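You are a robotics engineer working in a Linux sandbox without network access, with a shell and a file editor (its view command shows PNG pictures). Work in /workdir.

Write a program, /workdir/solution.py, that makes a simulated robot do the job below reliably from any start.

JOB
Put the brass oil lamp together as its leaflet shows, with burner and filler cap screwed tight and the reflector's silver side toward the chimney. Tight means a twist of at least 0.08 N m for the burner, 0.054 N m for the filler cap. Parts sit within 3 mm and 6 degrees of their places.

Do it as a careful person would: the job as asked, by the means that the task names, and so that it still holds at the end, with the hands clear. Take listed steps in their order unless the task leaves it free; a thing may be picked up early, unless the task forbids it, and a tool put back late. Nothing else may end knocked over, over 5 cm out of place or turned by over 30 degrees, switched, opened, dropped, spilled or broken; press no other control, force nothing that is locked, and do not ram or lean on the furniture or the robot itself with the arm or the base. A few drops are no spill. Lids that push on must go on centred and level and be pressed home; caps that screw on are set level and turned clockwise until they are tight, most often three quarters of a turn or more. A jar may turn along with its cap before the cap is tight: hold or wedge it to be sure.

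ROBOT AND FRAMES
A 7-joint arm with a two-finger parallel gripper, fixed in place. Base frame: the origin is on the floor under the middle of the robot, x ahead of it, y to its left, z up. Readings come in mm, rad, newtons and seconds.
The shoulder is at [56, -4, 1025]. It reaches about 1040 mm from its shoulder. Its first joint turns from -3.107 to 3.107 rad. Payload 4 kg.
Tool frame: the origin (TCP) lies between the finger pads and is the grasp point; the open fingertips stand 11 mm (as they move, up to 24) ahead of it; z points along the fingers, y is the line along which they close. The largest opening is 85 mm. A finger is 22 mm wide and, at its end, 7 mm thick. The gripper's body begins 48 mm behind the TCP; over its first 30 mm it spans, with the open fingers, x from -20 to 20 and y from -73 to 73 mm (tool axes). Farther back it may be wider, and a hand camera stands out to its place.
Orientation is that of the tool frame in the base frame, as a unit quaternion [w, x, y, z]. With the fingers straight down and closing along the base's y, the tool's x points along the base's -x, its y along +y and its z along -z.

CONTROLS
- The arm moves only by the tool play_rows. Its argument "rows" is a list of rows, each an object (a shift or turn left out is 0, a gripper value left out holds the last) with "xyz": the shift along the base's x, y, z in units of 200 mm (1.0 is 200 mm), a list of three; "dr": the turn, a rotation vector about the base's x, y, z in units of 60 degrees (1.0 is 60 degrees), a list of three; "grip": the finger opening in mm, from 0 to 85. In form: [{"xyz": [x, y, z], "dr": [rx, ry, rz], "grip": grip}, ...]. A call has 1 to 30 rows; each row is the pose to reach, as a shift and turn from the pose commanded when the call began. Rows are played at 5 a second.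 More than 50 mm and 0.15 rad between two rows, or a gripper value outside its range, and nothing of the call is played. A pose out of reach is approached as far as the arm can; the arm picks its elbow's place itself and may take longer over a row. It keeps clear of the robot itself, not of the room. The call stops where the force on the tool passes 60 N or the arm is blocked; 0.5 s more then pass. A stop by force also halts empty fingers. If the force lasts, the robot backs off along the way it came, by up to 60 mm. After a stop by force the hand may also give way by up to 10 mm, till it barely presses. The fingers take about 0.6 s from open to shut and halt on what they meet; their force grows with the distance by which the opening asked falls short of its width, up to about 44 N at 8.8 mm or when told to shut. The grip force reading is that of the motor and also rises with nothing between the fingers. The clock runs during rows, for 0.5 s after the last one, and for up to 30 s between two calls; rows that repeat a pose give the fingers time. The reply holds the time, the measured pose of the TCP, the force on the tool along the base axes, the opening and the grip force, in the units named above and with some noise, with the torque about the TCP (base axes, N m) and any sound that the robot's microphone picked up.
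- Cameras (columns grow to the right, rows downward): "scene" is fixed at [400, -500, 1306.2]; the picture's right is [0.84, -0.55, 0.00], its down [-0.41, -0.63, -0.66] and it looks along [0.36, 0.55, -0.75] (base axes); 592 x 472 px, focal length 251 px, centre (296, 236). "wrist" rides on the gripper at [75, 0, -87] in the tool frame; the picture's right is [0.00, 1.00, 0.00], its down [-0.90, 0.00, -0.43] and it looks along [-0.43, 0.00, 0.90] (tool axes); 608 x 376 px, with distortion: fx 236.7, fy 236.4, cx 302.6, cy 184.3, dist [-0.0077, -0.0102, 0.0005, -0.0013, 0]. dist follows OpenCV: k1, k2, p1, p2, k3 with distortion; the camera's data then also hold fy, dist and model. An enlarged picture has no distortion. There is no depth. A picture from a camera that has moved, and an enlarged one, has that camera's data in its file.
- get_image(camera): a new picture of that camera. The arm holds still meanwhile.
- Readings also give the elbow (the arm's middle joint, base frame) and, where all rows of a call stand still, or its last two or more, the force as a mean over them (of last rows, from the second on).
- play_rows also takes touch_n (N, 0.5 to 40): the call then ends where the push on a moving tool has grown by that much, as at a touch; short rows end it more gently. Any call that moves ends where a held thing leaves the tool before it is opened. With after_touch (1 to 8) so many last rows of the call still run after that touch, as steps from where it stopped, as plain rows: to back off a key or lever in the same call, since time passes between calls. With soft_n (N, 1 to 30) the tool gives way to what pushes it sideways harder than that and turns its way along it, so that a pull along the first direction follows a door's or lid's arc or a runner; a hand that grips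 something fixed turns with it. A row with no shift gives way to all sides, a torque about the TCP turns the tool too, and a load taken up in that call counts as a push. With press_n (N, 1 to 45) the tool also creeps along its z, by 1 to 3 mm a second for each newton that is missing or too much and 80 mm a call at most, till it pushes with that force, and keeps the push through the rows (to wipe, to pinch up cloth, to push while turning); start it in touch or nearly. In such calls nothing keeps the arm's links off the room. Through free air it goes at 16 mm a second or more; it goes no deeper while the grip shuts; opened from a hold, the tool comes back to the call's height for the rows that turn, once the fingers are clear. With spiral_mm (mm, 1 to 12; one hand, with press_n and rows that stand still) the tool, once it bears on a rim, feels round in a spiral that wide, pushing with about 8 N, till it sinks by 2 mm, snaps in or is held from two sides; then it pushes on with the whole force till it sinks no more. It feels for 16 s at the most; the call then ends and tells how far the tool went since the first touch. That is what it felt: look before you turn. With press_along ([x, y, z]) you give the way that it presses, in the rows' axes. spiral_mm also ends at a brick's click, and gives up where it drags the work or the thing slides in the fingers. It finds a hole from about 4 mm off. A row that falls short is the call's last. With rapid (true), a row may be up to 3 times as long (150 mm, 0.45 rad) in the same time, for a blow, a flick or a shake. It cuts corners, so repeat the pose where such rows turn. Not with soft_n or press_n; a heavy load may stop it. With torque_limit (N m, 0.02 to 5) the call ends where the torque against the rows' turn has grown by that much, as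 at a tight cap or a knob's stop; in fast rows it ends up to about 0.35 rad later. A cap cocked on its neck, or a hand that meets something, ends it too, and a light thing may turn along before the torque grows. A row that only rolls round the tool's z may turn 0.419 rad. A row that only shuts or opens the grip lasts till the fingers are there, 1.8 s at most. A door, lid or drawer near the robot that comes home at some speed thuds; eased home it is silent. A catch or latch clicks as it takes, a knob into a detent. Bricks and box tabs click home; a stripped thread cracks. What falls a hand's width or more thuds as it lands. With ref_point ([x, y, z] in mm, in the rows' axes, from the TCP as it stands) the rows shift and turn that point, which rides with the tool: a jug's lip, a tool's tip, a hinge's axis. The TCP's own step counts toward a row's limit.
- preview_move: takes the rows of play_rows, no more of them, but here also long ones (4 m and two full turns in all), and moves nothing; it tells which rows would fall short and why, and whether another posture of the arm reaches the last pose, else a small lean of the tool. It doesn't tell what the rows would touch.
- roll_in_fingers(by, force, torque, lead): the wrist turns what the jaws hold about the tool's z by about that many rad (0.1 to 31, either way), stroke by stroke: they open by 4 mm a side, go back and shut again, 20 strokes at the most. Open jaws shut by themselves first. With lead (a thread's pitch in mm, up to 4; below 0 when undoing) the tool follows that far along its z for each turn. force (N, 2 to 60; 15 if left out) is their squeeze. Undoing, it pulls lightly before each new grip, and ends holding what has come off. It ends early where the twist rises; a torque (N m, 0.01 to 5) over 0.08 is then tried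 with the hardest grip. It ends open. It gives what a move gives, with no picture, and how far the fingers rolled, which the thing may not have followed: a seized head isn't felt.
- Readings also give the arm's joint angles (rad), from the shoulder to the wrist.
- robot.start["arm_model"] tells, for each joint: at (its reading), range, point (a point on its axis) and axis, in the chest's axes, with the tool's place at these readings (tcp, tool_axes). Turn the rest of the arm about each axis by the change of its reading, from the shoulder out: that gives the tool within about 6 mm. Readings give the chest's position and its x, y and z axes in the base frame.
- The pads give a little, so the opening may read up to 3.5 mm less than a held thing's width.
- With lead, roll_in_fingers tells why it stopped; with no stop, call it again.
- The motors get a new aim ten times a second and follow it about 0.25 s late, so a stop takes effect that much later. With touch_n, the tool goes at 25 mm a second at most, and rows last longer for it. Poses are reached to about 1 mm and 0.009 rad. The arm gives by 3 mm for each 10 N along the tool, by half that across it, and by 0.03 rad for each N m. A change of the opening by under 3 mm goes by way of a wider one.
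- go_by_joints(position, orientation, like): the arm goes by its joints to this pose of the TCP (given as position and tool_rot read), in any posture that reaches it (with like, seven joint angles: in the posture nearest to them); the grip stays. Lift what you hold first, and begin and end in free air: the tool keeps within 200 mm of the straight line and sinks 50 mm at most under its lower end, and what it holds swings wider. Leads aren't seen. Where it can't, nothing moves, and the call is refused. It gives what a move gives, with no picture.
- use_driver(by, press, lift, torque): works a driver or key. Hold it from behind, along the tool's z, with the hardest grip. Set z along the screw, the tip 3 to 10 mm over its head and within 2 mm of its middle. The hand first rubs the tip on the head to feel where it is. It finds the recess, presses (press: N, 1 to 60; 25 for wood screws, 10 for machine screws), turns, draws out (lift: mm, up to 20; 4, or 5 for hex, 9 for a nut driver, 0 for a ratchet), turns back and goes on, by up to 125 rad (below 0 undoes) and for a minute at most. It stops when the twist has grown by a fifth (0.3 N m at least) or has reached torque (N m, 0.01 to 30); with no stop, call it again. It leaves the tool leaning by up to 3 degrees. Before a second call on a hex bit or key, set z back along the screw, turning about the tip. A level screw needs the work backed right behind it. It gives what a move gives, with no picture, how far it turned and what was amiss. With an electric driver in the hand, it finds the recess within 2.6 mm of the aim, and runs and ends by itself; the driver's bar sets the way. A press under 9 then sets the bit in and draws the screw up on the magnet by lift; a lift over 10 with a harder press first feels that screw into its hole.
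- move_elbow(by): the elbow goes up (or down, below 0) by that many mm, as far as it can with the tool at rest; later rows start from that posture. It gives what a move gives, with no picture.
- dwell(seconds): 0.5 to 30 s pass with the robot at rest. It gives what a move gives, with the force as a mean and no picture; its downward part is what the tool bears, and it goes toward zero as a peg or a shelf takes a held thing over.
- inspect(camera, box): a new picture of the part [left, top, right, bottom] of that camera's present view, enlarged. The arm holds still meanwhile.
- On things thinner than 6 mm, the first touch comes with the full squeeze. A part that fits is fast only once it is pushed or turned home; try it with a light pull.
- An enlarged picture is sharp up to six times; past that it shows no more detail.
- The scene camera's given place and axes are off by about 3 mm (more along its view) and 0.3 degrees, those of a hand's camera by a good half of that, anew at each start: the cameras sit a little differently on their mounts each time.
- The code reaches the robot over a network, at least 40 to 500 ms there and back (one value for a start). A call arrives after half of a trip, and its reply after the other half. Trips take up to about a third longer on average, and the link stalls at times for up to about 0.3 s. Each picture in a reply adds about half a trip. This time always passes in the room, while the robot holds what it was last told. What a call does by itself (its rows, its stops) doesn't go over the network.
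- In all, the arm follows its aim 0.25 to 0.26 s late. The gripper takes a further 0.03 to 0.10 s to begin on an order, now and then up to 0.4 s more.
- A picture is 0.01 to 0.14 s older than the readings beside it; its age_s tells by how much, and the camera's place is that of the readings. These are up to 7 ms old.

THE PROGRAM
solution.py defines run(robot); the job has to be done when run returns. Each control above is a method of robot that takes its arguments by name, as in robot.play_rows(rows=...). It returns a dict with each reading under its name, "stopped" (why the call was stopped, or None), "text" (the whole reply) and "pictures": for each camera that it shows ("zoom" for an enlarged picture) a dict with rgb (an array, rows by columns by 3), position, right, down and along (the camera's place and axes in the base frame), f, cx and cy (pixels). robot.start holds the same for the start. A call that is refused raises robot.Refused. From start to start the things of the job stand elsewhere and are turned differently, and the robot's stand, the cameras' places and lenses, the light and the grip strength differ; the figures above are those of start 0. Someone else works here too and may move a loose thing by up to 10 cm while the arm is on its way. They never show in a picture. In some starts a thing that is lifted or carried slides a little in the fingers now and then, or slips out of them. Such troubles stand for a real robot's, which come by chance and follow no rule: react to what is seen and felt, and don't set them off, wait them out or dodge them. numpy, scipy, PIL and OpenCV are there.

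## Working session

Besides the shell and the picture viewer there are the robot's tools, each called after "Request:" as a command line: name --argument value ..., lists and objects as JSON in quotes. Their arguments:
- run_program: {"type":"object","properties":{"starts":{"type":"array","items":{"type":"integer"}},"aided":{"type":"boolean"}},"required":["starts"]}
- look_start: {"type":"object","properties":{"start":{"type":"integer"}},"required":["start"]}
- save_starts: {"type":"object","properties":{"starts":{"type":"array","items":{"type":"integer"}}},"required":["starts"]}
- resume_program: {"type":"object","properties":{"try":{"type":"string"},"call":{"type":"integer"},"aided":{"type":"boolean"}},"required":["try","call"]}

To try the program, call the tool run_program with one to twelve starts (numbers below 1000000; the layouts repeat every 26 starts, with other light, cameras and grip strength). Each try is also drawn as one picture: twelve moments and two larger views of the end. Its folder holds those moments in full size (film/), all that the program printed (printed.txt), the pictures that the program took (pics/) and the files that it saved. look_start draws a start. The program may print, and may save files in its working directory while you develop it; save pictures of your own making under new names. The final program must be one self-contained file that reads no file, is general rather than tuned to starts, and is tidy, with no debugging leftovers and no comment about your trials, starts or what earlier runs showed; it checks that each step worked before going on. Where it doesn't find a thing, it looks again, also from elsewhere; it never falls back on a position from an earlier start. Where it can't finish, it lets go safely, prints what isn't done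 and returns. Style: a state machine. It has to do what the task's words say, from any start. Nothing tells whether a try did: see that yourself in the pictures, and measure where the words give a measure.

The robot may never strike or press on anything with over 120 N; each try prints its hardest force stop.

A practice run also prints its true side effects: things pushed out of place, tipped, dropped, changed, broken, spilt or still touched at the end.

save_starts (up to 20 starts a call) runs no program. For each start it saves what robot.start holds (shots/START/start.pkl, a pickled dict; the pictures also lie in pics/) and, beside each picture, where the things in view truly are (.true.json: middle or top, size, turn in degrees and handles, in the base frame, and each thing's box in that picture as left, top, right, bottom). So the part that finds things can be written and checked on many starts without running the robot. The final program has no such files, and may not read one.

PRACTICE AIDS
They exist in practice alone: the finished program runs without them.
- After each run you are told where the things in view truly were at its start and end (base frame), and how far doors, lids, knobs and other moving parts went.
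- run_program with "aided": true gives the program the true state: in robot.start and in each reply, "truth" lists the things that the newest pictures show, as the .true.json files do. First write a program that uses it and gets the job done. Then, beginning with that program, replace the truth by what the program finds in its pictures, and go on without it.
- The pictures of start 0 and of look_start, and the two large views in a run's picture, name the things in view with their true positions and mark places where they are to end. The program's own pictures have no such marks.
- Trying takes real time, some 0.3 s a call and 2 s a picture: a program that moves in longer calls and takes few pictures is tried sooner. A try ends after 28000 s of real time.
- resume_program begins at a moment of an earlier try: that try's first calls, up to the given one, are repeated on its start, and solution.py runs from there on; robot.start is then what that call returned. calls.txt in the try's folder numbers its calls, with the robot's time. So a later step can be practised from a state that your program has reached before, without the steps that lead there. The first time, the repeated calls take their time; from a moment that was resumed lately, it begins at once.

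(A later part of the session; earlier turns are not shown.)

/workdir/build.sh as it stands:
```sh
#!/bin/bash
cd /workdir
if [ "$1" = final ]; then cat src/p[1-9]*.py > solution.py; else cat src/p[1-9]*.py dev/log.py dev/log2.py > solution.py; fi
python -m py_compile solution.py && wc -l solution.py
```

```bash
cd /workdir; cat src/p8_job.py; cat dev/log.py dev/log2.py
```

```text
# ----------------------------------------------------------------------------- the job

State = enum.Enum("State", "SURVEY GAUGE NEXT DRAW_IN LOCATE PICK CARRY INSERT SCREW REGRIP "
                           "RELEASE VERIFY PUT_BACK RECOVER FINISH DONE")

STEPS_PER_PART = 60
MOST_SURVEYS = 7
MOST_STROKES = 7
NEARLY_HOME = 3.5  # a loose part that stops this near its seat may be let go
WELL_IN = 9.0  # and on a second try one this near, since the lamp guides it
BLOCK_LOAD = 1.6  # N; a part that weighs more has the parts block hanging on it
FULL_RUN = 9.0  # rad; a thread that has turned this far has run down
TIGHT = 0.2  # N m, well above what either thread asks for


class Job:
    """The state machine. Each state is a method that returns the next state."""

    def __init__(self, robot):
        self.robot = robot
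        self.world = World()
        self.arm = Arm(robot, self.world)
        self.eyes = Eyes(robot, self.arm, self.world)
        self.plan = Planner(self.arm, self.world)
        self.gauged = False
        self.overview = []
        self.begin(ORDER[0])

    def begin(self, part):
        self.part, self.steps, self.surveys = part, 0, 0
        self.grasp = self.spin = self.origin = self.taken = self.trouble = None
        self.misses = self.doubts = self.strokes = self.turned = 0
        self.tight = False

    def run(self, state=State.SURVEY):
        while state is not State.DONE:
            self.steps += 1
            if self.steps > STEPS_PER_PART:
                state = State.FINISH
            try:
                state = getattr(self, state.name.lower())()
            except (Setback, self.robot.Refused) as trouble:
                self.trouble = str(trouble)
                state = State.RECOVER

    # Finding things

    def survey(self):
        """Looks over the whole table, from a little elsewhere each time."""
        if self.surveys == MOST_SURVEYS:
            return State.FINISH
        aside = 45 * toward(2.1 * self.surveys) * bool(self.surveys)
        self.surveys += 1
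        lanes = [-350, -180, -10, 160][::1 if self.arm.place[1] < -95 else -1]
        views = []
        for x, y, lean in [(650, y, 15 * DEG) for y in lanes] + [(560, y, 0.0) for y in lanes[::-1]]:
            tool = hand_pose((0, 0, 0), 0.0, lean)
            eye = np.array([x, y, self.world.table + 480]) + aside
            views.append((self.arm.within_reach(shifted(tool, eye - apply(tool, CAMERA_IN_TOOL))), eye + [360 * lean - 70, 0, 0]))
        self.arm.set_opening(85.0)
        if self.world.poses:
            self.arm.travel(views[0][0])
        self.arm.unwind(views[0][0])
        self.overview = []
        for tool, middle in views:
            self.arm.travel(tool)
            self.overview.append(self.eyes.snap_around(middle, 200, 290))
        self.eyes.take_stock(self.overview, fallen=self.part if self.gauged else None)
        for name in ("base", self.part)[:1 + self.gauged]:
            if name not in self.world.poses:
                raise Setback(f"the {name} was not found")
        return State.NEXT if self.gauged else State.GAUGE

    def gauge(self):
        """Looks at the base from several sides, to measure it, the camera and the table."""
        pictures, places = [], []
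        for roll, lean, height in ((0, 25, 160), (90, 10, 110), (0, 10, 60), (-90, 10, 110)):
            self.arm.travel(self.plan.vantage("base", roll * DEG, lean * DEG, height))
            pictures.append(self.eyes.snap_at("base"))
            if not self.eyes.check("base", pictures[-1:], reach=12.0):
                raise Setback("the base is not where it was")
            places.append(self.world.poses["base"][:3, 3])
        self.world.put("base", pose(np.mean(places, 0), self.world.poses["base"][:3, :3]))
        base = self.eyes.calibrate(pictures + self.overview)
        if min(self.eyes.rate("base", base, [picture]) for picture in pictures) < LIKELY["base"]:
            raise Setback("the views of the base don't agree")
        self.eyes.take_stock(self.overview)
        self.world.put("base", base)
        self.gauged = True
        return State.NEXT

    def search_for(self, name):
        """The next state when a thing is not where it was."""
        self.trouble = f"the {name} is not where it was"
        if not self.arm.held:
            return State.SURVEY
        place = self.world.poses[name][:3, 3]
        found = self.eyes.find(name, [self.eyes.snap_around(place, 190, 190)], around=place)
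        return State.CARRY if found else State.PUT_BACK

    def next(self):
        missing = [part for part in ORDER if part not in self.world.on_lamp]
        if not missing:
            return State.FINISH
        if missing[0] != self.part:
            self.begin(missing[0])
        if self.part not in self.world.poses:
            return State.SURVEY
        return State.LOCATE if self.plan.can_fit(self.part, self.world.poses["base"]) else State.DRAW_IN

    # Taking hold

    def tool_for(self, name):
        return grasp_pose(name, self.world.poses[name], self.grasp, self.world.table)

    def hover_over(self, name):
        self.grasp = self.plan.grasp(name) or self.plan.grasp(name, for_good=False)
        if self.grasp is None:
            raise Setback(f"there is no way to grasp the {name}")
        self.arm.set_opening(GRIP[name].wide)
        above = backed_off(self.tool_for(name), name, self.world.poses[name])
        self.arm.travel(self.arm.within_reach(shifted(above, 40 * UP)))

    def straddle(self, name):
        """Lowers the open fingers round a part."""
        tool = self.tool_for(name)
        above = backed_off(tool, name, self.world.poses[name])
        if np.linalg.norm((above - self.arm.tool)[:3, 3]) > 2:
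            self.arm.feel_to(above)
        self.arm.feel_to(tool)
        self.arm.settle(tool, within=0.6)

    def withdraw(self, name):
        """Takes the load off the fingers, opens them and draws them clear of a part."""
        if self.arm.reply["contact_force"][2] > 3:
            self.arm.shift(0.4 * self.arm.reply["contact_force"][2] * UP)
        self.arm.let_go(GRIP[name].loose)
        self.arm.go_straight(backed_off(self.arm.tool, name, self.world.poses[name]), step=10)

    def draw_in(self):
        """Slides the lamp nearer, by its burner or else its neck."""
        handle = "burner" if "burner" in self.world.on_lamp else "base"
        self.hover_over(handle)
        if not self.eyes.check("base", [self.eyes.snap_at("base")]):
            return self.search_for("base")
        pull = self.plan.pull(ORDER[ORDER.index(self.part):])
        if pull is None:
            raise Setback("the lamp is out of reach and can't be drawn nearer")
        self.straddle(handle)
        self.arm.grasp(handle)
        before = self.arm.place
        self.arm.shift(pull, step=3, touch_n=20)
        self.world.put("base", shifted(self.world.poses["base"], (self.arm.place - before) * [1, 1, 0]))
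        self.withdraw(handle)
        self.arm.travel(self.plan.vantage("base", 0.0, 10 * DEG, 110))
        return State.NEXT if self.eyes.find("base", [self.eyes.snap_at("base", pad=1.5)], self.arm.place) else State.SURVEY

    def locate(self):
        name, before = self.part, self.world.poses[self.part]
        self.hover_over(name)
        if not self.eyes.check(name, [self.eyes.snap_at(name, pad=1.6)]):
            return self.search_for(name)
        return State.PICK if np.linalg.norm((self.world.poses[name] - before)[:3, 3]) < 6 else State.LOCATE

    def pick(self):
        name, before = self.part, self.world.poses[self.part]
        self.straddle(name)
        there = self.eyes.check(name, [self.eyes.snap_at(name, pad=1.4)], reach=4.0)
        shift = np.linalg.norm(apply(self.world.poses[name], grip_point(name)) - apply(before, grip_point(name)))
        self.doubts = 0 if there else self.doubts + 1
        if shift > 3 or self.doubts % 3:
            self.arm.go_straight(backed_off(self.arm.tool, name, before), step=10)
            self.trouble = f"the {name} moved as the hand came down"
            return State.SURVEY if self.doubts % 3 == 2 else State.LOCATE
        self.origin, self.misses, empty = self.world.poses[name], 0, self.arm.load()
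        self.arm.grasp(name)
        self.taken = clamped(name, inv(self.arm.tool) @ self.origin)
        self.arm.held, self.arm.in_hand = name, self.taken
        self.arm.shift(28 * UP, step=7)
        if name in IN_BLOCK and self.arm.load() - empty > BLOCK_LOAD:
            self.trouble = f"the {name} sticks in the parts block"
            self.set_down()
            return State.LOCATE
        return State.CARRY

    # Fitting

    def carry(self):
        """Brings the part over its seat and measures both it and the lamp from there."""
        name = self.part
        self.spin = self.plan.best_spin(name, self.arm.in_hand)
        if self.spin is None:
            self.trouble = f"the seat of the {name} can't be reached"
            return State.PUT_BACK
        self.arm.travel(self.plan.lookout(name, self.plan.seated(name, self.arm.in_hand, self.spin)), margin=30.0)
        before = {thing: self.world.poses[thing][:3, 3] for thing in ("base", name)}
        if not self.eyes.check("base", [self.eyes.snap_at("base")]):
            return self.search_for("base")
        shift = self.world.poses["base"][:3, 3] - before["base"]
        if np.linalg.norm(shift) < 2:
            self.world.put("base", shifted(self.world.poses["base"], -shift / 2))
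        if self.eyes.sight_held(self.eyes.snap_held(), self.taken) < 0.2:
            raise Setback(f"the {name} can't be made out in the fingers")
        slid = self.world.poses[name][:3, 3] - before[name]
        return State.INSERT if max(np.linalg.norm(slid), np.linalg.norm(shift)) < 6 else State.CARRY

    def insert(self):
        """Lowers the part until it touches; where it sits on a rim, circles it lightly until it drops in."""
        name, arm = self.part, self.arm
        goal = self.plan.seated(name, arm.in_hand, self.spin)
        arm.feel_to(above_rim(goal, name))
        arm.settle(above_rim(goal, name), arm.in_hand[:3, 3], within=0.4, tries=6)
        if not arm.shift((goal[2, 3] - 5 - arm.place[2]) * UP, step=2.0, rest=2, touch_n=3):
            raise Setback(f"the {name} did not meet its seat")
        for radius in np.array([0.7, 1.2, 1.8]) * (1 + GRIP[name].tips / 100):
            if HOME[name] < arm.place[2] - goal[2, 3] < RIM[name] + 3:
                circle = [radius * toward(angle) for angle in np.arange(0, 540, 36) * DEG]
                arm.play([(shift, (0, 0, 0)) for shift in circle + [(0, 0, 0)] * 2], press_n=3, press_along=[0, 0, -1])
        self.strokes, self.turned, self.tight = 0, 0.0, False
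        if arm.place[2] - goal[2, 3] > (HOME[name] if name in THREADED else WELL_IN if self.misses else NEARLY_HOME):
            if not arm.shift(8 * UP, step=1.0, touch_n=3) or name not in THREADED:
                raise Setback(f"the {name} did not go in")
            arm.shift((0, 0, 0), rest=4, press_n=3, press_along=[0, 0, -1])
        if name not in THREADED:
            return State.RELEASE
        off_axis = np.hypot(*apply(arm.in_hand, grip_point(name))[:2])
        return State.SCREW if abs(lean_of(goal)) < 2 * DEG and off_axis < 1.5 else State.REGRIP

    def screw(self):
        """One clockwise stroke; where the twist rises, small steps until it reads as tight."""
        arm, start = self.arm, self.arm.roll
        arm.held = None
        stop = arm.shift((0, 0, 0), -(start + STROKE_END) * UP, turn_step=0.08, rest=0, press_n=8, torque_limit=TIGHT)
        self.strokes += 1
        self.turned += start - arm.roll
        if stop and self.turned < 3 and self.strokes < 3:
            self.trouble = f"the {self.part} binds at the start of its thread"
            self.turned = 0.0
            arm.shift((0, 0, 0), (min(start + 0.3, STROKE_END + 0.3) - arm.roll) * UP, turn_step=0.14, press_n=3)
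            return State.SCREW
        for _ in range(12 if stop else 0):
            arm.shift((0, 0, 0), -0.02 * UP, press_n=8)
            if arm.reply["ft_torque"][2] > TIGHT:
                self.tight = True
                return State.RELEASE
        return State.REGRIP if self.strokes < MOST_STROKES else State.RELEASE

    def regrip(self):
        name = self.part
        self.withdraw(name)
        self.world.put(name, shifted(self.world.seat(name), 2 * UP))
        self.grasp = self.plan.stroke_grasp(name)
        self.arm.travel(backed_off(self.tool_for(name), name, self.world.poses[name]), margin=4.0)
        if not self.eyes.check("base", [self.eyes.snap_at("base")]):
            raise Setback("the lamp is not where it was")
        self.world.put(name, shifted(self.world.seat(name), 2 * UP))
        self.straddle(name)
        self.arm.grasp(name)
        return State.SCREW

    def release(self):
        self.withdraw(self.part)
        return State.VERIFY

    def verify(self):
        """Looks from two sides whether the part sits in its place."""
        name, pictures = self.part, []
        self.world.put(name, self.world.seat(name))
        self.arm.set_opening(85.0)
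        for roll in np.array([-65, 65]) * DEG * np.copysign(1, -self.arm.roll):
            self.arm.travel(self.plan.vantage(name, roll, 0.0, 50))
            pictures.append(self.eyes.snap_at("base", name))
        error = self.eyes.off_seat(name, pictures)
        if error is None:
            self.trouble = f"the {name} can't be seen on the lamp"
            return State.SURVEY
        self.world.put(name, self.world.seat(name) @ error)
        centred, height = np.hypot(*error[:2, 3]) < 3 and tilt_of(error) < 5.5 * DEG, error[2, 3]
        if name in THREADED:
            home = self.tight and height < (4.0 if self.turned > FULL_RUN else 1.8)
        else:
            home = height < 2.0
        if centred and home:
            self.world.on_lamp[name] = pose(SEAT[name]) @ (np.eye(4) if name in THREADED else error)
            return State.NEXT
        self.trouble = f"the {name} does not sit right"
        if self.tight:
            return State.FINISH
        on_thread = name in THREADED and centred and height < HOME[name] - 1
        return State.REGRIP if on_thread and self.strokes < MOST_STROKES else State.LOCATE

    # When something went wrong

    def set_down(self):
        self.arm.shift(-(self.world.poses[self.part][2, 3] - self.world.table + 30) * UP, step=3, touch_n=3)
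        self.withdraw(self.part)

    def put_back(self):
        above = shifted(self.plan.set_down_pose(self.part, self.arm.in_hand, self.origin), 26 * UP)
        self.arm.travel(self.arm.within_reach(shifted(above, 35 * UP)), margin=30.0)
        if not self.arm.go_straight(above, step=3, touch_n=3):
            self.arm.settle(above, self.arm.in_hand[:3, 3])
        self.set_down()
        return State.SURVEY

    def recover(self):
        """Gets the hand clear, then tries again with the part in hand or looks where it is."""
        name, arm = self.part, self.arm
        self.misses += 1
        if not arm.held:
            arm.let_go(max(GRIP[name].loose, arm.opening))
        arm.go_straight(arm.within_reach(shifted(arm.tool, 25 * UP)), step=8)
        if arm.held:
            return State.CARRY if self.misses < 5 else State.PUT_BACK
        known = {"base", name} <= set(self.world.poses)
        if known and np.hypot(*(self.world.poses[name] - self.world.seat(name))[:2, 3]) < 30:
            return State.VERIFY
        return State.SURVEY

    def finish(self):
        """Lets go of anything still held, lifts the hand clear and reports."""
        try:
            if self.arm.held:
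                self.set_down()
            self.arm.let_go(max(self.arm.opening, self.arm.gap + 8) if self.arm.gap < 75 else 85.0)
            self.arm.travel(self.arm.within_reach(pose([*self.arm.place[:2], self.world.table + 360], self.arm.tool[:3, :3])))
        except (Setback, self.robot.Refused) as trouble:
            print(f"The hand could not be lifted clear: {trouble}.")
        missing = [part for part in ORDER if part not in self.world.on_lamp]
        print(f"Not done: {', '.join(missing)} ({self.trouble})." if missing else "The lamp is assembled.")
        return State.DONE


def run(robot):
    Job(robot).run()


# ---- development wrapper
import json as _json, time as _time
from PIL import Image as _Image
class _Logged:
    def __init__(s, robot):
        s._r=robot; s.start=robot.start; s.Refused=robot.Refused; s.n=0; s.f=open('log.txt','w'); s.tag=''; s.truth={}; s.last=robot.start; s.grip=85
        s._truth(robot.start,True)
        if len({'wrist','scene'}&set(s.start.get('pictures') or {}))<2: s.start=dict(s.start,pictures={c:s.get_image(camera=c)['pictures'][c] for c in('wrist','scene')})
    def _truth(s,r,quiet=False):
        for t in r.get('truth') or []:
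            if 'size' not in t: continue
            k=t['name'].split()[-1]; o=s.truth.get(k)
            if o and not quiet and (np.abs(np.subtract(o['centre'],t['centre'])).max()>1.5 or abs(o['tilt']-t['tilt'])>1):
                s.f.write(f"      truth {k} {t['centre']} y{t['yaw']} t{t['tilt']}\n")
            s.truth[k]=t
    def __getattr__(s,name):
        fn=getattr(s._r,name)
        def call(**kw):
            r=fn(**kw); s.n+=1
            if 'position' in r: s.last=r
            opt={k:v for k,v in kw.items() if k not in('rows','box','camera')}
            if 'rows' in kw: opt['n']=len(kw['rows']); opt['g']=round(kw['rows'][-1]['grip'],1); opt['d']=np.round(np.array(kw['rows'][-1]['xyz'])*200,1).tolist()
            known=('clock','position','tool_rot','contact_force','ft_torque','finger_gap','grasp_force','joint angles','elbow','chest position','chest axes',"joints allow a turn about the tool's z of",'mean force','stops so far')
            extra=[l[:130] for l in r['text'].split('\n') if l.split(':')[0] not in known] if name not in('inspect','get_image') else []
            s.f.write(f"{s.n} {name} {opt} t{r.get('clock')} p{r.get('position')} F{r.get('contact_force')} Tz{(r.get('ft_torque') or [0,0,None])[2]} gap{r.get('finger_gap')} gf{r.get('grasp_force')} q{np.round(r.get('joint angles',[]),1).tolist()} {extra or ''}\n")
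            s._truth(r)
            for k,p in r.get('pictures',{}).items():
                d={a:(b.tolist() if hasattr(b,'tolist') else b) for a,b in p.items() if a!='rgb'}
                d.update(tcp=s.last['position'],quat=s.last['tool_rot'],gap=s.last['finger_gap'],truth=s.truth,tag=s.tag,camera=kw.get('camera'),kind=k,call=s.n)
                _json.dump(d,open(f'v{s.n:03d}.json','w'))
            s.f.flush()
            return r
        return call
_run=run
def run(robot):
    global LOG, print
    LOG=_Logged(robot); t=_time.time(); import builtins
    def print(*a):
        builtins.print(*a); LOG.f.write('## '+' '.join(map(str,a))+'\n')
    try: _run(LOG)
    finally: print('real',round(_time.time()-t),'s, cpu',round(_time.process_time()),'calls',LOG.n); LOG.f.flush()


# ---- development hooks
def _hook():
    np.set_printoptions(suppress=True)
    import functools
    def rel(name, frame):
        t=LOG.truth.get(name)
        if not t: return ''
        c=np.array(t['centre']); H={'base':37,'cap':7.5,'burner':22.5,'wick':23.5,'dome':17,'chimney':82.5,'block':11,'reflector':58.5}[name]
        return 'vs truth %s'%np.round(apply(frame,[0,-3*(name=='reflector'),H])-c,1)
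    said={}
    def print(*a):
        k=str(a[:3]); said[k]=said.get(k,0)+1
        (globals()['print'] if said[k]<3 else w)(*a)
    def w(*a): LOG.f.write('## '+' '.join(map(str,a))+'\n'); LOG.f.flush()
    for st in State:
        if st is State.DONE: continue
        def wrap_(fn,st=st):
            def call(self):
                LOG.tag=f'{st.name} {self.part}'; t=_time.process_time(); tr=self.trouble
                if st is State.RECOVER: print('RECOVER',self.part,self.trouble[:40])
                w('STATE',st.name,self.part,'@%d'%LOG.n)
                if self.world.map is not None:
                    import pickle,zlib
                    m={k:v for k,v in vars(self.world.map).items() if k!='points'}; m['room']=m['room'].round().astype(np.int16)
                    j={k:(tuple(v) if k=='grasp' and v else v) for k,v in vars(self).items() if k not in('robot','world','arm','eyes','plan','overview')}
                    open('snap%03d.bin'%LOG.n,'wb').write(zlib.compress(pickle.dumps(dict(state=st.name,job=j,map=m,world={k:v for k,v in vars(self.world).items() if k!='map'},arm={k:v for k,v in vars(self.arm).items() if k in('opening','held','in_hand')},mount=self.eyes.lenses["wrist"].mount))))
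                out=fn(self)
                if self.trouble and self.trouble is not tr: print('TROUBLE',st.name,self.trouble,'->',out.name)
                if st is State.INSERT: w('short',round(self.arm.place[2]-self.plan.seated(self.part,self.arm.in_hand,self.spin)[2,3],1))
                if st is State.SCREW: w('turned',round(self.turned,1),self.tight,'Tz',self.arm.reply['ft_torque'][2])
                if st is State.LOCATE: w('grasp',np.round(np.array(self.grasp)/DEG))
                if st is State.DRAW_IN: print('DRAWN',np.round(self.world.poses['base'][:3,3]))
                if st is State.GAUGE: w('table',round(self.world.table,2),'mount',np.round(self.eyes.lenses["wrist"].mount[:3,3],2))
                if _time.process_time()-t>8: w('cpu',round(_time.process_time()-t))
                return out
            return call
        setattr(Job,st.name.lower(),wrap_(getattr(Job,st.name.lower())))
    check=Eyes.check
    def _check(self,name,pictures,reach=8.0):
        old=self.world.poses[name]; ok=check(self,name,pictures,reach); F=self.world.poses[name]
        w('check',name,ok,'%.2f'%self.rate(name,F,pictures),np.round(F[:3,3],1),'d',np.round((F-old)[:3,3],1),'yaw %.1f tilt %.1f'%(yaw_of(F)/DEG,tilt_of(F)/DEG),rel(name,F)); return ok
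    Eyes.check=_check
    find=Eyes.find
    def _find(self,name,pictures,around=None,fallen=False):
        ok=find(self,name,pictures,around,fallen); F=self.world.poses.get(name)
        w('find',name,ok,*(['%.2f'%self.rate(name,F,pictures),np.round(F[:3,3],1),'yaw %.0f tilt %.0f'%(yaw_of(F)/DEG,tilt_of(F)/DEG),rel(name,F)] if ok else []))
        if around is not None and not LOG.tag.startswith('DRAW'): print('SEARCHED',name,ok,np.round(around),np.round(F[:3,3]))
        return ok
    Eyes.find=_find
    sh=Eyes.sight_held
    def _sh(self,pictures,taken):
        old=self.arm.in_hand; r=sh(self,pictures,taken); n=self.arm.held; h=self.arm.in_hand
        w('held',n,'%.2f'%r,[round(float(edge_likeness(n,SHAPES[n],self.world.poses[n],self.views(n,[p]))),2) for p in pictures],'d',np.round((h-old)[:3,3],1),'tilt %.1f'%(tilt_of(inv(old)@h)/DEG),rel(n,self.world.poses[n]))
        if np.linalg.norm((h-old)[:3,3])>3.5: print('SLID',n,np.round((h-old)[:3,3]))
        return r
    Eyes.sight_held=_sh
    ns=Eyes.off_seat
    def _ns(self,name,pictures):
        e=ns(self,name,pictures)
        if e is None: w('off_seat',name,None)
        else: w('off_seat',name,'%.2f'%self.rate(name,self.world.seat(name)@e,pictures),np.round(e[:3,3],1),'tilt %.1f'%(tilt_of(e)/DEG))
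        return e
    Eyes.off_seat=_ns
_hook()


def restore(job,blob):
    import pickle,zlib,base64
    d=pickle.loads(zlib.decompress(base64.b64decode(blob))); vars(job).update(d['job']); vars(job.world).update(d['world']); vars(job.arm).update(d['arm']); job.eyes.lenses["wrist"].mount[:]=d["mount"]
    if job.grasp: job.grasp=Grasp(*job.grasp)
    m=job.world.map=TableMap.__new__(TableMap); vars(m).update(d['map']); m.room=m.room.astype(float)
    m.points=np.stack(np.meshgrid(*[np.arange(a,b,m.CELL) for a,b in zip(m.LOW,m.HIGH)],[job.world.table],indexing='ij'),-1)[:,:,0]
    return State[d['state']]


_load=Arm.load
def _ld(self):
    v=_load(self); LOG.f.write(f'## load {self.held} {v:.2f}\n'); return v
Arm.load=_ld
```

```bash
cd /workdir; ./build.sh; cat dev/lg.sh; ls runs | tail -5; df -h . | tail -1
```

```text
1815 solution.py
#!/bin/bash
# lg.sh run from to [maxlines]
sed -n "/$2/,/$3/p" /workdir/runs/$1/log.txt | grep -v "^[0-9]* inspect" | sed "s/ q\[[^]]*\]//; s/play_rows //; s/'//g; s/the force on the tool changed.*/touch/; s/ t[0-9.]* p/ p/; s/ gap.* gf[0-9.]*//; s/press_along: .0, 0, -1., //" | cut -c1-170 | head -${4:-60}
034_start19
034_start21
034_start24
034_start5
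034_start9
/dev/vda        252G  2.3G   79G   3% /
```

Request:
run_program --starts '[57,67,45,65,47,28,32,33,43,48,51,27]'

```text
start 57: the program ran to its end; ended at 666 s after 306 calls; force stops 0; side effects: none; picture: runs/035_start57/film.png
truly, at the start (base frame, mm): lamp base middle [535.0, 57.0, 777.0], turned 126.0 degrees; round wick middle [521.0, 211.0, 767.0], turned -83.0 degrees; flame dome middle [534.0, -190.0, 757.0], turned -2.0 degrees; round reflector middle [571.0, 217.0, 803.0], turned -83.0 degrees; glass chimney middle [648.0, -125.0, 822.0], turned 131.0 degrees; filler cap middle [528.0, -65.0, 747.0], turned -64.0 degrees; burner middle [441.0, -136.0, 762.0], turned 93.0 degrees; lamp parts block middle [516.0, 210.0, 751.0], turned -83.0 degrees
truly, at the end (base frame, mm): lamp base middle [537.0, 57.0, 777.0], turned 125.0 degrees; round wick middle [537.0, 56.0, 832.0], turned 118.0 degrees; flame dome middle [537.0, 57.0, 844.0], turned 19.0 degrees; round reflector middle [503.0, 33.0, 855.0], turned 125.0 degrees; glass chimney middle [537.0, 58.0, 910.0], turned 151.0 degrees; filler cap middle [570.0, 31.0, 803.0], turned 111.0 degrees; burner middle [537.0, 57.0, 820.0], turned 68.0 degrees; lamp parts block middle [514.0, 210.0, 751.0], turned -83.0 degrees; oil lamp leaflet middle [845.0, -11.0, 873.0], turned -101.0 degrees
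truly, parts that move: brown mailer left inner wall turns from 90 (shut) to 0 (open) degrees: -0 at the start, -0 to -0 on the way, -0 at the end; brown mailer left wall top turns from 90 (shut) to 0 (open) degrees: -0 at the start, -0 to -0 on the way, -0 at the end; brown mailer left back ear turns from 90 (shut) to 0 (open) degrees: 0 at the start, 0 to 0 on the way, 0 at the end; brown mailer left outer wall turns from 90 (shut) to 0 (open) degrees: -0 at the start, -0 to -0 on the way, -0 at the end; brown mailer left lid wing turns from 90 (shut) to 0 (open) degrees: 0 at the start, 0 to 0 on the way, 0 at the end; brown mailer left front ear turns from 90 (shut) to 0 (open) degrees: -0 at the start, -0 to -0 on the way, -0 at the end; brown mailer back wall turns from 90 (shut) to 0 (open) degrees: -0 at the start, -0 to -0 on the way, -0 at the end; brown mailer lid turns from 90 (shut) to 0 (open) degrees: -0 at the start, -0 to -0 on the way, -0 at the end
The lamp is assembled.
real 1633 s, cpu 126 calls 306

start 67: the program ran to its end; ended at 663 s after 302 calls; force stops 0; side effects: none; picture: runs/035_start67/film.png
truly, at the start (base frame, mm): lamp base middle [544.0, -12.0, 777.0], turned -83.0 degrees; round wick middle [502.0, 168.0, 767.0], turned -91.0 degrees; flame dome middle [676.0, -119.0, 757.0], turned -105.0 degrees; round reflector middle [552.0, 167.0, 803.0], turned -91.0 degrees; glass chimney middle [622.0, -253.0, 822.0], turned 127.0 degrees; filler cap middle [598.0, -144.0, 747.0], turned -145.0 degrees; burner middle [654.0, 152.0, 762.0], turned -128.0 degrees; lamp parts block middle [497.0, 168.0, 751.0], turned -91.0 degrees
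truly, at the end (base frame, mm): lamp base middle [544.0, -12.0, 777.0], turned -83.0 degrees; round wick middle [545.0, -12.0, 832.0], turned 96.0 degrees; flame dome middle [545.0, -12.0, 844.0], turned -98.0 degrees; round reflector middle [585.0, -7.0, 855.0], turned -83.0 degrees; glass chimney middle [543.0, -11.0, 910.0], turned 118.0 degrees; filler cap middle [528.0, 27.0, 803.0], turned 11.0 degrees; burner middle [544.0, -12.0, 820.0], turned 179.0 degrees; lamp parts block middle [495.0, 168.0, 751.0], turned -91.0 degrees; oil lamp leaflet middle [906.0, -13.0, 873.0], turned -93.0 degrees
truly, parts that move: brown mailer left inner wall turns from 90 (shut) to 0 (open) degrees: -0 at the start, -0 to -0 on the way, -0 at the end; brown mailer left wall top turns from 90 (shut) to 0 (open) degrees: -0 at the start, -0 to -0 on the way, -0 at the end; brown mailer left back ear turns from 90 (shut) to 0 (open) degrees: 0 at the start, 0 to 0 on the way, 0 at the end; brown mailer left outer wall turns from 90 (shut) to 0 (open) degrees: -0 at the start, -0 to -0 on the way, -0 at the end; brown mailer left lid wing turns from 90 (shut) to 0 (open) degrees: 0 at the start, 0 to 0 on the way, 0 at the end; brown mailer left front ear turns from 90 (shut) to 0 (open) degrees: -0 at the start, -0 to -0 on the way, -0 at the end; brown mailer back wall turns from 90 (shut) to 0 (open) degrees: -0 at the start, -0 to -0 on the way, -0 at the end
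The lamp is assembled.
real 1606 s, cpu 126 calls 302

start 45: the program ran to its end; ended at 682 s after 304 calls; force stops 0; side effects: none; picture: runs/035_start45/film.png
truly, at the start (base frame, mm): lamp base middle [517.0, -134.0, 777.0], turned 178.0 degrees; round wick middle [538.0, 72.0, 767.0], turned -97.0 degrees; flame dome middle [541.0, -24.0, 757.0], turned 143.0 degrees; round reflector middle [588.0, 66.0, 803.0], turned -97.0 degrees; glass chimney middle [647.0, -201.0, 822.0], turned -68.0 degrees; filler cap middle [512.0, -387.0, 747.0], turned 93.0 degrees; burner middle [686.0, -79.0, 762.0], turned -149.0 degrees; lamp parts block middle [533.0, 72.0, 751.0], turned -97.0 degrees
truly, at the end (base frame, mm): lamp base middle [517.0, -134.0, 777.0], turned 177.0 degrees; round wick middle [517.0, -134.0, 832.0], turned 81.0 degrees; flame dome middle [518.0, -133.0, 844.0], turned -160.0 degrees; round reflector middle [515.0, -175.0, 855.0], turned 177.0 degrees; glass chimney middle [518.0, -134.0, 910.0], turned -71.0 degrees; filler cap middle [558.0, -124.0, 803.0], turned -74.0 degrees; burner middle [517.0, -134.0, 820.0], turned 75.0 degrees; lamp parts block middle [532.0, 72.0, 751.0], turned -97.0 degrees
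truly, parts that move: brown mailer left inner wall turns from 90 (shut) to 0 (open) degrees: -0 at the start, -0 to -0 on the way, -0 at the end; brown mailer left wall top turns from 90 (shut) to 0 (open) degrees: -0 at the start, -0 to -0 on the way, -0 at the end; brown mailer left outer wall turns from 90 (shut) to 0 (open) degrees: -0 at the start, -0 to -0 on the way, -0 at the end; brown mailer left front ear turns from 90 (shut) to 0 (open) degrees: -0 at the start, -0 to -0 on the way, -0 at the end; brown mailer left back ear turns from 90 (shut) to 0 (open) degrees: 0 at the start, 0 to 0 on the way, 0 at the end; brown mailer left lid wing turns from 90 (shut) to 0 (open) degrees: 0 at the start, 0 to 0 on the way, 0 at the end; brown mailer front wall turns from 90 (shut) to 0 (open) degrees: 0 at the start, 0 to 0 on the way, 0 at the end
The lamp is assembled.
real 1624 s, cpu 119 calls 304

start 65: the program ran to its end; ended at 775 s after 318 calls; force stops 0; side effects: none; picture: runs/035_start65/film.png
truly, at the start (base frame, mm): lamp base middle [582.0, -42.0, 777.0], turned -12.0 degrees; round wick middle [655.0, 107.0, 767.0], turned -76.0 degrees; flame dome middle [699.0, -63.0, 757.0], turned -159.0 degrees; round reflector middle [704.0, 119.0, 803.0], turned -76.0 degrees; glass chimney middle [735.0, -157.0, 822.0], turned 128.0 degrees; filler cap middle [568.0, -162.0, 747.0], turned -89.0 degrees; burner middle [560.0, 165.0, 760.0], turned 32.0 degrees; lamp parts block middle [650.0, 106.0, 751.0], turned -76.0 degrees; painted rose tin middle [690.0, -395.0, 751.0], turned 0.0 degrees; oil lamp leaflet middle [945.0, -33.0, 873.0], turned -91.0 degrees
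truly, at the end (base frame, mm): lamp base middle [582.0, -42.0, 777.0], turned -12.0 degrees; round wick middle [582.0, -42.0, 832.0], turned 85.0 degrees; flame dome middle [582.0, -42.0, 844.0], turned -141.0 degrees; round reflector middle [592.0, -2.0, 855.0], turned -12.0 degrees; glass chimney middle [583.0, -42.0, 910.0], turned 138.0 degrees; filler cap middle [541.0, -45.0, 803.0], turned 101.0 degrees; burner middle [582.0, -42.0, 820.0], turned 152.0 degrees; lamp parts block middle [650.0, 106.0, 751.0], turned -76.0 degrees
truly, parts that move: brown mailer left inner wall turns from 90 (shut) to 0 (open) degrees: -0 at the start, -0 to -0 on the way, -0 at the end; brown mailer left wall top turns from 90 (shut) to 0 (open) degrees: -0 at the start, -0 to -0 on the way, -0 at the end; brown mailer left outer wall turns from 90 (shut) to 0 (open) degrees: -0 at the start, -0 to -0 on the way, -0 at the end; brown mailer left back ear turns from 90 (shut) to 0 (open) degrees: 0 at the start, 0 to 0 on the way, 0 at the end; brown mailer left front ear turns from 90 (shut) to 0 (open) degrees: -0 at the start, -0 to -0 on the way, -0 at the end; brown mailer left lid wing turns from 90 (shut) to 0 (open) degrees: 0 at the start, 0 to 0 on the way, 0 at the end; brown mailer front wall turns from 90 (shut) to 0 (open) degrees: 0 at the start, 0 to 0 on the way, 0 at the end
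The lamp is assembled.
real 1772 s, cpu 136 calls 318

start 47: the program ran to its end; ended at 786 s after 328 calls; force stops 0; side effects: none; picture: runs/035_start47/film.png
truly, at the start (base frame, mm): lamp base middle [640.0, -193.0, 777.0], turned -4.0 degrees; round wick middle [584.0, -44.0, 767.0], turned -104.0 degrees; flame dome middle [499.0, -370.0, 757.0], turned 136.0 degrees; round reflector middle [633.0, -56.0, 803.0], turned -104.0 degrees; glass chimney middle [517.0, -282.0, 822.0], turned -54.0 degrees; filler cap middle [710.0, -30.0, 747.0], turned -75.0 degrees; burner middle [484.0, -153.0, 762.0], turned -2.0 degrees; lamp parts block middle [580.0, -42.0, 751.0], turned -104.0 degrees; painted rose tin middle [690.0, -495.0, 751.0], turned 0.0 degrees; brown mailer left inner wall middle [580.0, -594.0, 741.0], turned to -0.0 degrees (shut 90.0, open 0.0)
truly, at the end (base frame, mm): lamp base middle [641.0, -193.0, 777.0], turned -5.0 degrees; round wick middle [641.0, -193.0, 832.0], turned 85.0 degrees; flame dome middle [641.0, -192.0, 844.0], turned 175.0 degrees; round reflector middle [644.0, -150.0, 855.0], turned -5.0 degrees; glass chimney middle [640.0, -192.0, 910.0], turned -44.0 degrees; filler cap middle [600.0, -201.0, 803.0], turned -169.0 degrees; burner middle [641.0, -193.0, 820.0], turned -110.0 degrees; oil lamp leaflet middle [888.0, -185.0, 873.0], turned -77.0 degrees; lamp parts block middle [579.0, -42.0, 751.0], turned -104.0 degrees
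truly, parts that move: brown mailer left inner wall turns from 90 (shut) to 0 (open) degrees: -0 at the start, -0 to -0 on the way, -0 at the end; brown mailer left wall top turns from 90 (shut) to 0 (open) degrees: -0 at the start, -0 to -0 on the way, -0 at the end; brown mailer left front ear turns from 90 (shut) to 0 (open) degrees: -0 at the start, -0 to -0 on the way, -0 at the end; brown mailer left outer wall turns from 90 (shut) to 0 (open) degrees: -0 at the start, -0 to -0 on the way, -0 at the end; brown mailer left back ear turns from 90 (shut) to 0 (open) degrees: 0 at the start, 0 to 0 on the way, 0 at the end; brown mailer left lid wing turns from 90 (shut) to 0 (open) degrees: 0 at the start, 0 to 0 on the way, 0 at the end; brown mailer front wall turns from 90 (shut) to 0 (open) degrees: 0 at the start, 0 to 0 on the way, 0 at the end
SLID dome [ 2. -0. -5.]
The lamp is assembled.
real 1844 s, cpu 164 calls 328

start 28: the program ran to its end; ended at 745 s after 336 calls; force stops 0; side effects: none; picture: runs/035_start28/film.png
truly, at the start (base frame, mm): lamp base middle [674.0, -223.0, 777.0], turned -130.0 degrees; round wick middle [652.0, 57.0, 767.0], turned -93.0 degrees; flame dome middle [633.0, -93.0, 757.0], turned -78.0 degrees; round reflector middle [703.0, 54.0, 803.0], turned -93.0 degrees; glass chimney middle [524.0, -257.0, 822.0], turned 111.0 degrees; filler cap middle [492.0, -45.0, 747.0], turned 110.0 degrees; burner middle [542.0, -65.0, 762.0], turned 146.0 degrees; lamp parts block middle [647.0, 57.0, 751.0], turned -93.0 degrees
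truly, at the end (base frame, mm): lamp base middle [661.0, -217.0, 777.0], turned -130.0 degrees; round wick middle [661.0, -217.0, 832.0], turned 77.0 degrees; flame dome middle [661.0, -218.0, 844.0], turned -92.0 degrees; round reflector middle [693.0, -244.0, 855.0], turned -130.0 degrees; glass chimney middle [661.0, -217.0, 910.0], turned 162.0 degrees; filler cap middle [678.0, -179.0, 803.0], turned 71.0 degrees; burner middle [661.0, -217.0, 820.0], turned 76.0 degrees; painted rose tin middle [690.0, -395.0, 751.0], turned 0.0 degrees; oil lamp leaflet middle [903.0, -63.0, 873.0], turned -81.0 degrees; lamp parts block middle [646.0, 57.0, 751.0], turned -93.0 degrees
truly, parts that move: brown mailer left inner wall turns from 90 (shut) to 0 (open) degrees: -0 at the start, -0 to -0 on the way, -0 at the end; brown mailer left wall top turns from 90 (shut) to 0 (open) degrees: -0 at the start, -0 to -0 on the way, -0 at the end; brown mailer left outer wall turns from 90 (shut) to 0 (open) degrees: -0 at the start, -0 to -0 on the way, -0 at the end; brown mailer left front ear turns from 90 (shut) to 0 (open) degrees: -0 at the start, -0 to -0 on the way, -0 at the end; brown mailer left lid wing turns from 90 (shut) to 0 (open) degrees: 0 at the start, 0 to 0 on the way, 0 at the end; brown mailer left back ear turns from 90 (shut) to 0 (open) degrees: 0 at the start, 0 to 0 on the way, 0 at the end; brown mailer back wall turns from 90 (shut) to 0 (open) degrees: -0 at the start, -0 to -0 on the way, -0 at the end; brown mailer lid turns from 90 (shut) to 0 (open) degrees: -0 at the start, -0 to -0 on the way, -0 at the end
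DRAWN [ 661. -218.  740.]
RECOVER reflector the reflector did not go in
SLID reflector [-0. -0.  4.]
The lamp is assembled.
real 1734 s, cpu 133 calls 336

start 32: the program ran to its end; ended at 955 s after 366 calls; force stops 0; side effects: none; picture: runs/035_start32/film.png
truly, at the start (base frame, mm): lamp base middle [619.0, -30.0, 777.0], turned -167.0 degrees; round wick middle [624.0, 119.0, 767.0], turned -102.0 degrees; flame dome middle [731.0, 10.0, 757.0], turned -93.0 degrees; round reflector middle [673.0, 108.0, 803.0], turned -102.0 degrees; glass chimney middle [754.0, -170.0, 822.0], turned 61.0 degrees; filler cap middle [552.0, -236.0, 747.0], turned 28.0 degrees; burner middle [779.0, -71.0, 762.0], turned 23.0 degrees; lamp parts block middle [619.0, 120.0, 751.0], turned -102.0 degrees
truly, at the end (base frame, mm): lamp base middle [620.0, -29.0, 777.0], turned -169.0 degrees; round wick middle [621.0, -29.0, 832.0], turned 103.0 degrees; flame dome middle [620.0, -29.0, 844.0], turned -97.0 degrees; round reflector middle [628.0, -72.0, 855.0], turned -168.0 degrees; glass chimney middle [621.0, -28.0, 910.0], turned 57.0 degrees; filler cap middle [657.0, -9.0, 803.0], turned -160.0 degrees; burner middle [620.0, -29.0, 820.0], turned 170.0 degrees; lamp parts block middle [619.0, 120.0, 751.0], turned -102.0 degrees; oil lamp leaflet middle [962.0, -117.0, 873.0], turned -100.0 degrees
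truly, parts that move: brown mailer left inner wall turns from 90 (shut) to 0 (open) degrees: -0 at the start, -0 to -0 on the way, -0 at the end; brown mailer left wall top turns from 90 (shut) to 0 (open) degrees: -0 at the start, -0 to -0 on the way, -0 at the end; brown mailer left outer wall turns from 90 (shut) to 0 (open) degrees: -0 at the start, -0 to -0 on the way, -0 at the end; brown mailer left front ear turns from 90 (shut) to 0 (open) degrees: -0 at the start, -0 to -0 on the way, -0 at the end; brown mailer left back ear turns from 90 (shut) to 0 (open) degrees: 0 at the start, 0 to 0 on the way, 0 at the end; brown mailer left lid wing turns from 90 (shut) to 0 (open) degrees: 0 at the start, 0 to 0 on the way, 0 at the end; brown mailer front wall turns from 90 (shut) to 0 (open) degrees: 0 at the start, 0 to 0 on the way, 0 at the end
TROUBLE PICK the cap moved as the hand came down -> LOCATE
TROUBLE LOCATE the cap is not where it was -> SURVEY
The lamp is assembled.
real 1916 s, cpu 155 calls 366

start 33: the program ran to its end; ended at 712 s after 311 calls; force stops 0; side effects: none; picture: runs/035_start33/film.png
truly, at the start (base frame, mm): lamp base middle [643.0, -183.0, 777.0], turned -149.0 degrees; round wick middle [618.0, 106.0, 767.0], turned -106.0 degrees; flame dome middle [609.0, -29.0, 757.0], turned 100.0 degrees; round reflector middle [667.0, 92.0, 803.0], turned -106.0 degrees; glass chimney middle [447.0, -66.0, 822.0], turned 82.0 degrees; filler cap middle [523.0, -64.0, 747.0], turned 11.0 degrees; burner middle [537.0, 51.0, 760.0], turned -79.0 degrees; lamp parts block middle [613.0, 107.0, 751.0], turned -106.0 degrees
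truly, at the end (base frame, mm): lamp base middle [643.0, -182.0, 777.0], turned -153.0 degrees; round wick middle [643.0, -182.0, 832.0], turned 86.0 degrees; flame dome middle [642.0, -182.0, 844.0], turned 83.0 degrees; round reflector middle [661.0, -219.0, 855.0], turned -153.0 degrees; glass chimney middle [643.0, -182.0, 910.0], turned 94.0 degrees; filler cap middle [673.0, -153.0, 803.0], turned 52.0 degrees; burner middle [643.0, -182.0, 820.0], turned -77.0 degrees; oil lamp leaflet middle [900.0, -31.0, 873.0], turned -92.0 degrees; painted rose tin middle [640.0, -395.0, 751.0], turned 0.0 degrees
truly, parts that move: brown mailer left inner wall turns from 90 (shut) to 0 (open) degrees: -0 at the start, -0 to -0 on the way, -0 at the end; brown mailer left wall top turns from 90 (shut) to 0 (open) degrees: -0 at the start, -0 to -0 on the way, -0 at the end; brown mailer left back ear turns from 90 (shut) to 0 (open) degrees: 0 at the start, 0 to 0 on the way, 0 at the end; brown mailer left outer wall turns from 90 (shut) to 0 (open) degrees: -0 at the start, -0 to -0 on the way, -0 at the end; brown mailer left lid wing turns from 90 (shut) to 0 (open) degrees: 0 at the start, 0 to 0 on the way, 0 at the end; brown mailer left front ear turns from 90 (shut) to 0 (open) degrees: -0 at the start, -0 to -0 on the way, -0 at the end
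The lamp is assembled.
real 1688 s, cpu 142 calls 311

start 43: the program ran to its end; ended at 718 s after 311 calls; force stops 0; side effects: none; picture: runs/035_start43/film.png
truly, at the start (base frame, mm): lamp base middle [695.0, -83.0, 777.0], turned 180.0 degrees; round wick middle [629.0, 80.0, 767.0], turned -94.0 degrees; flame dome middle [463.0, -119.0, 757.0], turned -1.0 degrees; round reflector middle [679.0, 77.0, 803.0], turned -94.0 degrees; glass chimney middle [672.0, -258.0, 822.0], turned 9.0 degrees; filler cap middle [478.0, -251.0, 747.0], turned 152.0 degrees; burner middle [477.0, 11.0, 762.0], turned 63.0 degrees; lamp parts block middle [624.0, 81.0, 751.0], turned -94.0 degrees
truly, at the end (base frame, mm): lamp base middle [695.0, -83.0, 777.0], turned 179.0 degrees; round wick middle [696.0, -83.0, 832.0], turned 100.0 degrees; flame dome middle [696.0, -82.0, 844.0], turned 13.0 degrees; round reflector middle [695.0, -124.0, 855.0], turned 179.0 degrees; glass chimney middle [696.0, -82.0, 910.0], turned 23.0 degrees; filler cap middle [736.0, -71.0, 803.0], turned -30.0 degrees; burner middle [695.0, -83.0, 820.0], turned -73.0 degrees; oil lamp leaflet middle [894.0, -55.0, 873.0], turned -96.0 degrees; lamp parts block middle [622.0, 81.0, 751.0], turned -94.0 degrees
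truly, parts that move: brown mailer left inner wall turns from 90 (shut) to 0 (open) degrees: -0 at the start, -0 to -0 on the way, -0 at the end; brown mailer left wall top turns from 90 (shut) to 0 (open) degrees: -0 at the start, -0 to -0 on the way, -0 at the end; brown mailer left outer wall turns from 90 (shut) to 0 (open) degrees: -0 at the start, -0 to -0 on the way, -0 at the end; brown mailer left back ear turns from 90 (shut) to 0 (open) degrees: 0 at the start, 0 to 0 on the way, 0 at the end; brown mailer left front ear turns from 90 (shut) to 0 (open) degrees: -0 at the start, -0 to -0 on the way, -0 at the end; brown mailer left lid wing turns from 90 (shut) to 0 (open) degrees: 0 at the start, 0 to 0 on the way, 0 at the end; brown mailer front wall turns from 90 (shut) to 0 (open) degrees: 0 at the start, 0 to 0 on the way, 0 at the end
The lamp is assembled.
real 1651 s, cpu 115 calls 311

start 48: the program ran to its end; ended at 765 s after 326 calls; force stops 0; side effects: none; picture: runs/035_start48/film.png
truly, at the start (base frame, mm): lamp base middle [616.0, -192.0, 777.0], turned 157.0 degrees; round wick middle [630.0, 25.0, 767.0], turned -59.0 degrees; flame dome middle [685.0, -319.0, 757.0], turned -12.0 degrees; round reflector middle [673.0, 51.0, 803.0], turned -59.0 degrees; glass chimney middle [565.0, -394.0, 822.0], turned -55.0 degrees; filler cap middle [481.0, -393.0, 747.0], turned -13.0 degrees; burner middle [461.0, -99.0, 762.0], turned -47.0 degrees
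truly, at the end (base frame, mm): lamp base middle [616.0, -192.0, 777.0], turned 156.0 degrees; round wick middle [616.0, -192.0, 832.0], turned 53.0 degrees; flame dome middle [617.0, -192.0, 844.0], turned -7.0 degrees; round reflector middle [600.0, -230.0, 855.0], turned 156.0 degrees; glass chimney middle [617.0, -192.0, 910.0], turned -20.0 degrees; filler cap middle [658.0, -198.0, 803.0], turned -111.0 degrees; burner middle [616.0, -192.0, 820.0], turned -67.0 degrees; lamp parts block middle [623.0, 20.0, 751.0], turned -58.0 degrees; oil lamp leaflet middle [928.0, -148.0, 873.0], turned -82.0 degrees; painted rose tin middle [690.0, -445.0, 751.0], turned 0.0 degrees
truly, parts that move: brown mailer left inner wall turns from 90 (shut) to 0 (open) degrees: -0 at the start, -0 to -0 on the way, -0 at the end; brown mailer left wall top turns from 90 (shut) to 0 (open) degrees: -0 at the start, -0 to -0 on the way, -0 at the end; brown mailer left outer wall turns from 90 (shut) to 0 (open) degrees: -0 at the start, -0 to -0 on the way, -0 at the end; brown mailer left front ear turns from 90 (shut) to 0 (open) degrees: -0 at the start, -0 to -0 on the way, -0 at the end; brown mailer left back ear turns from 90 (shut) to 0 (open) degrees: 0 at the start, 0 to 0 on the way, 0 at the end; brown mailer front wall turns from 90 (shut) to 0 (open) degrees: 0 at the start, 0 to 0 on the way, 0 at the end; brown mailer left lid wing turns from 90 (shut) to 0 (open) degrees: 0 at the start, 0 to 0 on the way, 0 at the end
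TROUBLE LOCATE the burner is not where it was -> SURVEY
The lamp is assembled.
real 1734 s, cpu 152 calls 326

start 51: the program ran to its end; ended at 713 s after 311 calls; force stops 0; side effects: none; picture: runs/035_start51/film.png
truly, at the start (base frame, mm): lamp base middle [563.0, -122.0, 777.0], turned -25.0 degrees; round wick middle [604.0, 52.0, 767.0], turned -80.0 degrees; flame dome middle [715.0, -167.0, 757.0], turned -40.0 degrees; round reflector middle [653.0, 61.0, 803.0], turned -80.0 degrees; glass chimney middle [614.0, -393.0, 822.0], turned 43.0 degrees; filler cap middle [755.0, -243.0, 747.0], turned 52.0 degrees; burner middle [743.0, 34.0, 762.0], turned -108.0 degrees
truly, at the end (base frame, mm): lamp base middle [563.0, -121.0, 777.0], turned -25.0 degrees; round wick middle [562.0, -122.0, 832.0], turned 60.0 degrees; flame dome middle [563.0, -121.0, 844.0], turned -35.0 degrees; round reflector middle [580.0, -84.0, 855.0], turned -25.0 degrees; glass chimney middle [564.0, -121.0, 910.0], turned 65.0 degrees; filler cap middle [521.0, -115.0, 803.0], turned 59.0 degrees; burner middle [563.0, -121.0, 820.0], turned -146.0 degrees; lamp parts block middle [598.0, 52.0, 751.0], turned -80.0 degrees
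truly, parts that move: brown mailer left inner wall turns from 90 (shut) to 0 (open) degrees: -0 at the start, -0 to -0 on the way, -0 at the end; brown mailer left wall top turns from 90 (shut) to 0 (open) degrees: -0 at the start, -0 to -0 on the way, -0 at the end; blender drive turns from 0 (shut) to 180 (open) degrees: -0 at the start, -0 to -0 on the way, -0 at the end; brown mailer left front ear turns from 90 (shut) to 0 (open) degrees: -0 at the start, -0 to -0 on the way, -0 at the end; brown mailer left outer wall turns from 90 (shut) to 0 (open) degrees: -0 at the start, -0 to -0 on the way, -0 at the end; brown mailer left back ear turns from 90 (shut) to 0 (open) degrees: 0 at the start, 0 to 0 on the way, 0 at the end; brown mailer front wall turns from 90 (shut) to 0 (open) degrees: 0 at the start, 0 to 0 on the way, 0 at the end; brown mailer left lid wing turns from 90 (shut) to 0 (open) degrees: 0 at the start, 0 to 0 on the way, 0 at the end
SLID chimney [-0. -3. 29.]
SLID chimney [0. 2. 5.]
The lamp is assembled.
real 1680 s, cpu 118 calls 311

start 27: the program ran to its end; ended at 691 s after 292 calls; force stops 0; side effects: none; picture: runs/035_start27/film.png
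truly, at the start (base frame, mm): lamp base middle [636.0, -9.0, 777.0], turned -87.0 degrees; round wick middle [643.0, 147.0, 767.0], turned -96.0 degrees; flame dome middle [484.0, -236.0, 757.0], turned 66.0 degrees; round reflector middle [693.0, 142.0, 803.0], turned -96.0 degrees; glass chimney middle [692.0, -127.0, 822.0], turned -95.0 degrees; filler cap middle [594.0, -225.0, 747.0], turned 46.0 degrees; burner middle [484.0, -18.0, 762.0], turned 108.0 degrees; brown mailer left inner wall middle [580.0, -394.0, 741.0], turned to -0.0 degrees (shut 90.0, open 0.0); brown mailer left front ear middle [511.0, -455.0, 741.0], turned to -0.0 degrees (shut 90.0, open 0.0)
truly, at the end (base frame, mm): lamp base middle [637.0, -9.0, 777.0], turned -87.0 degrees; round wick middle [637.0, -9.0, 832.0], turned 101.0 degrees; flame dome middle [636.0, -9.0, 844.0], turned 100.0 degrees; round reflector middle [678.0, -6.0, 855.0], turned -87.0 degrees; glass chimney middle [636.0, -8.0, 910.0], turned -122.0 degrees; filler cap middle [622.0, 31.0, 803.0], turned -147.0 degrees; burner middle [637.0, -9.0, 820.0], turned 66.0 degrees; lamp parts block middle [638.0, 148.0, 751.0], turned -96.0 degrees; oil lamp leaflet middle [943.0, 14.0, 873.0], turned -98.0 degrees
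truly, parts that move: brown mailer left inner wall turns from 90 (shut) to 0 (open) degrees: -0 at the start, -0 to -0 on the way, -0 at the end; brown mailer left front ear turns from 90 (shut) to 0 (open) degrees: -0 at the start, -0 to -0 on the way, -0 at the end; brown mailer left wall top turns from 90 (shut) to 0 (open) degrees: -0 at the start, -0 to -0 on the way, -0 at the end; brown mailer left outer wall turns from 90 (shut) to 0 (open) degrees: -0 at the start, -0 to -0 on the way, -0 at the end; brown mailer left back ear turns from 90 (shut) to 0 (open) degrees: 0 at the start, 0 to 0 on the way, 0 at the end; brown mailer left lid wing turns from 90 (shut) to 0 (open) degrees: 0 at the start, 0 to 0 on the way, 0 at the end; brown mailer back wall turns from 90 (shut) to 0 (open) degrees: -0 at the start, -0 to -0 on the way, -0 at the end; brown mailer front wall turns from 90 (shut) to 0 (open) degrees: 0 at the start, 0 to 0 on the way, 0 at the end
The lamp is assembled.
real 1618 s, cpu 108 calls 292
```

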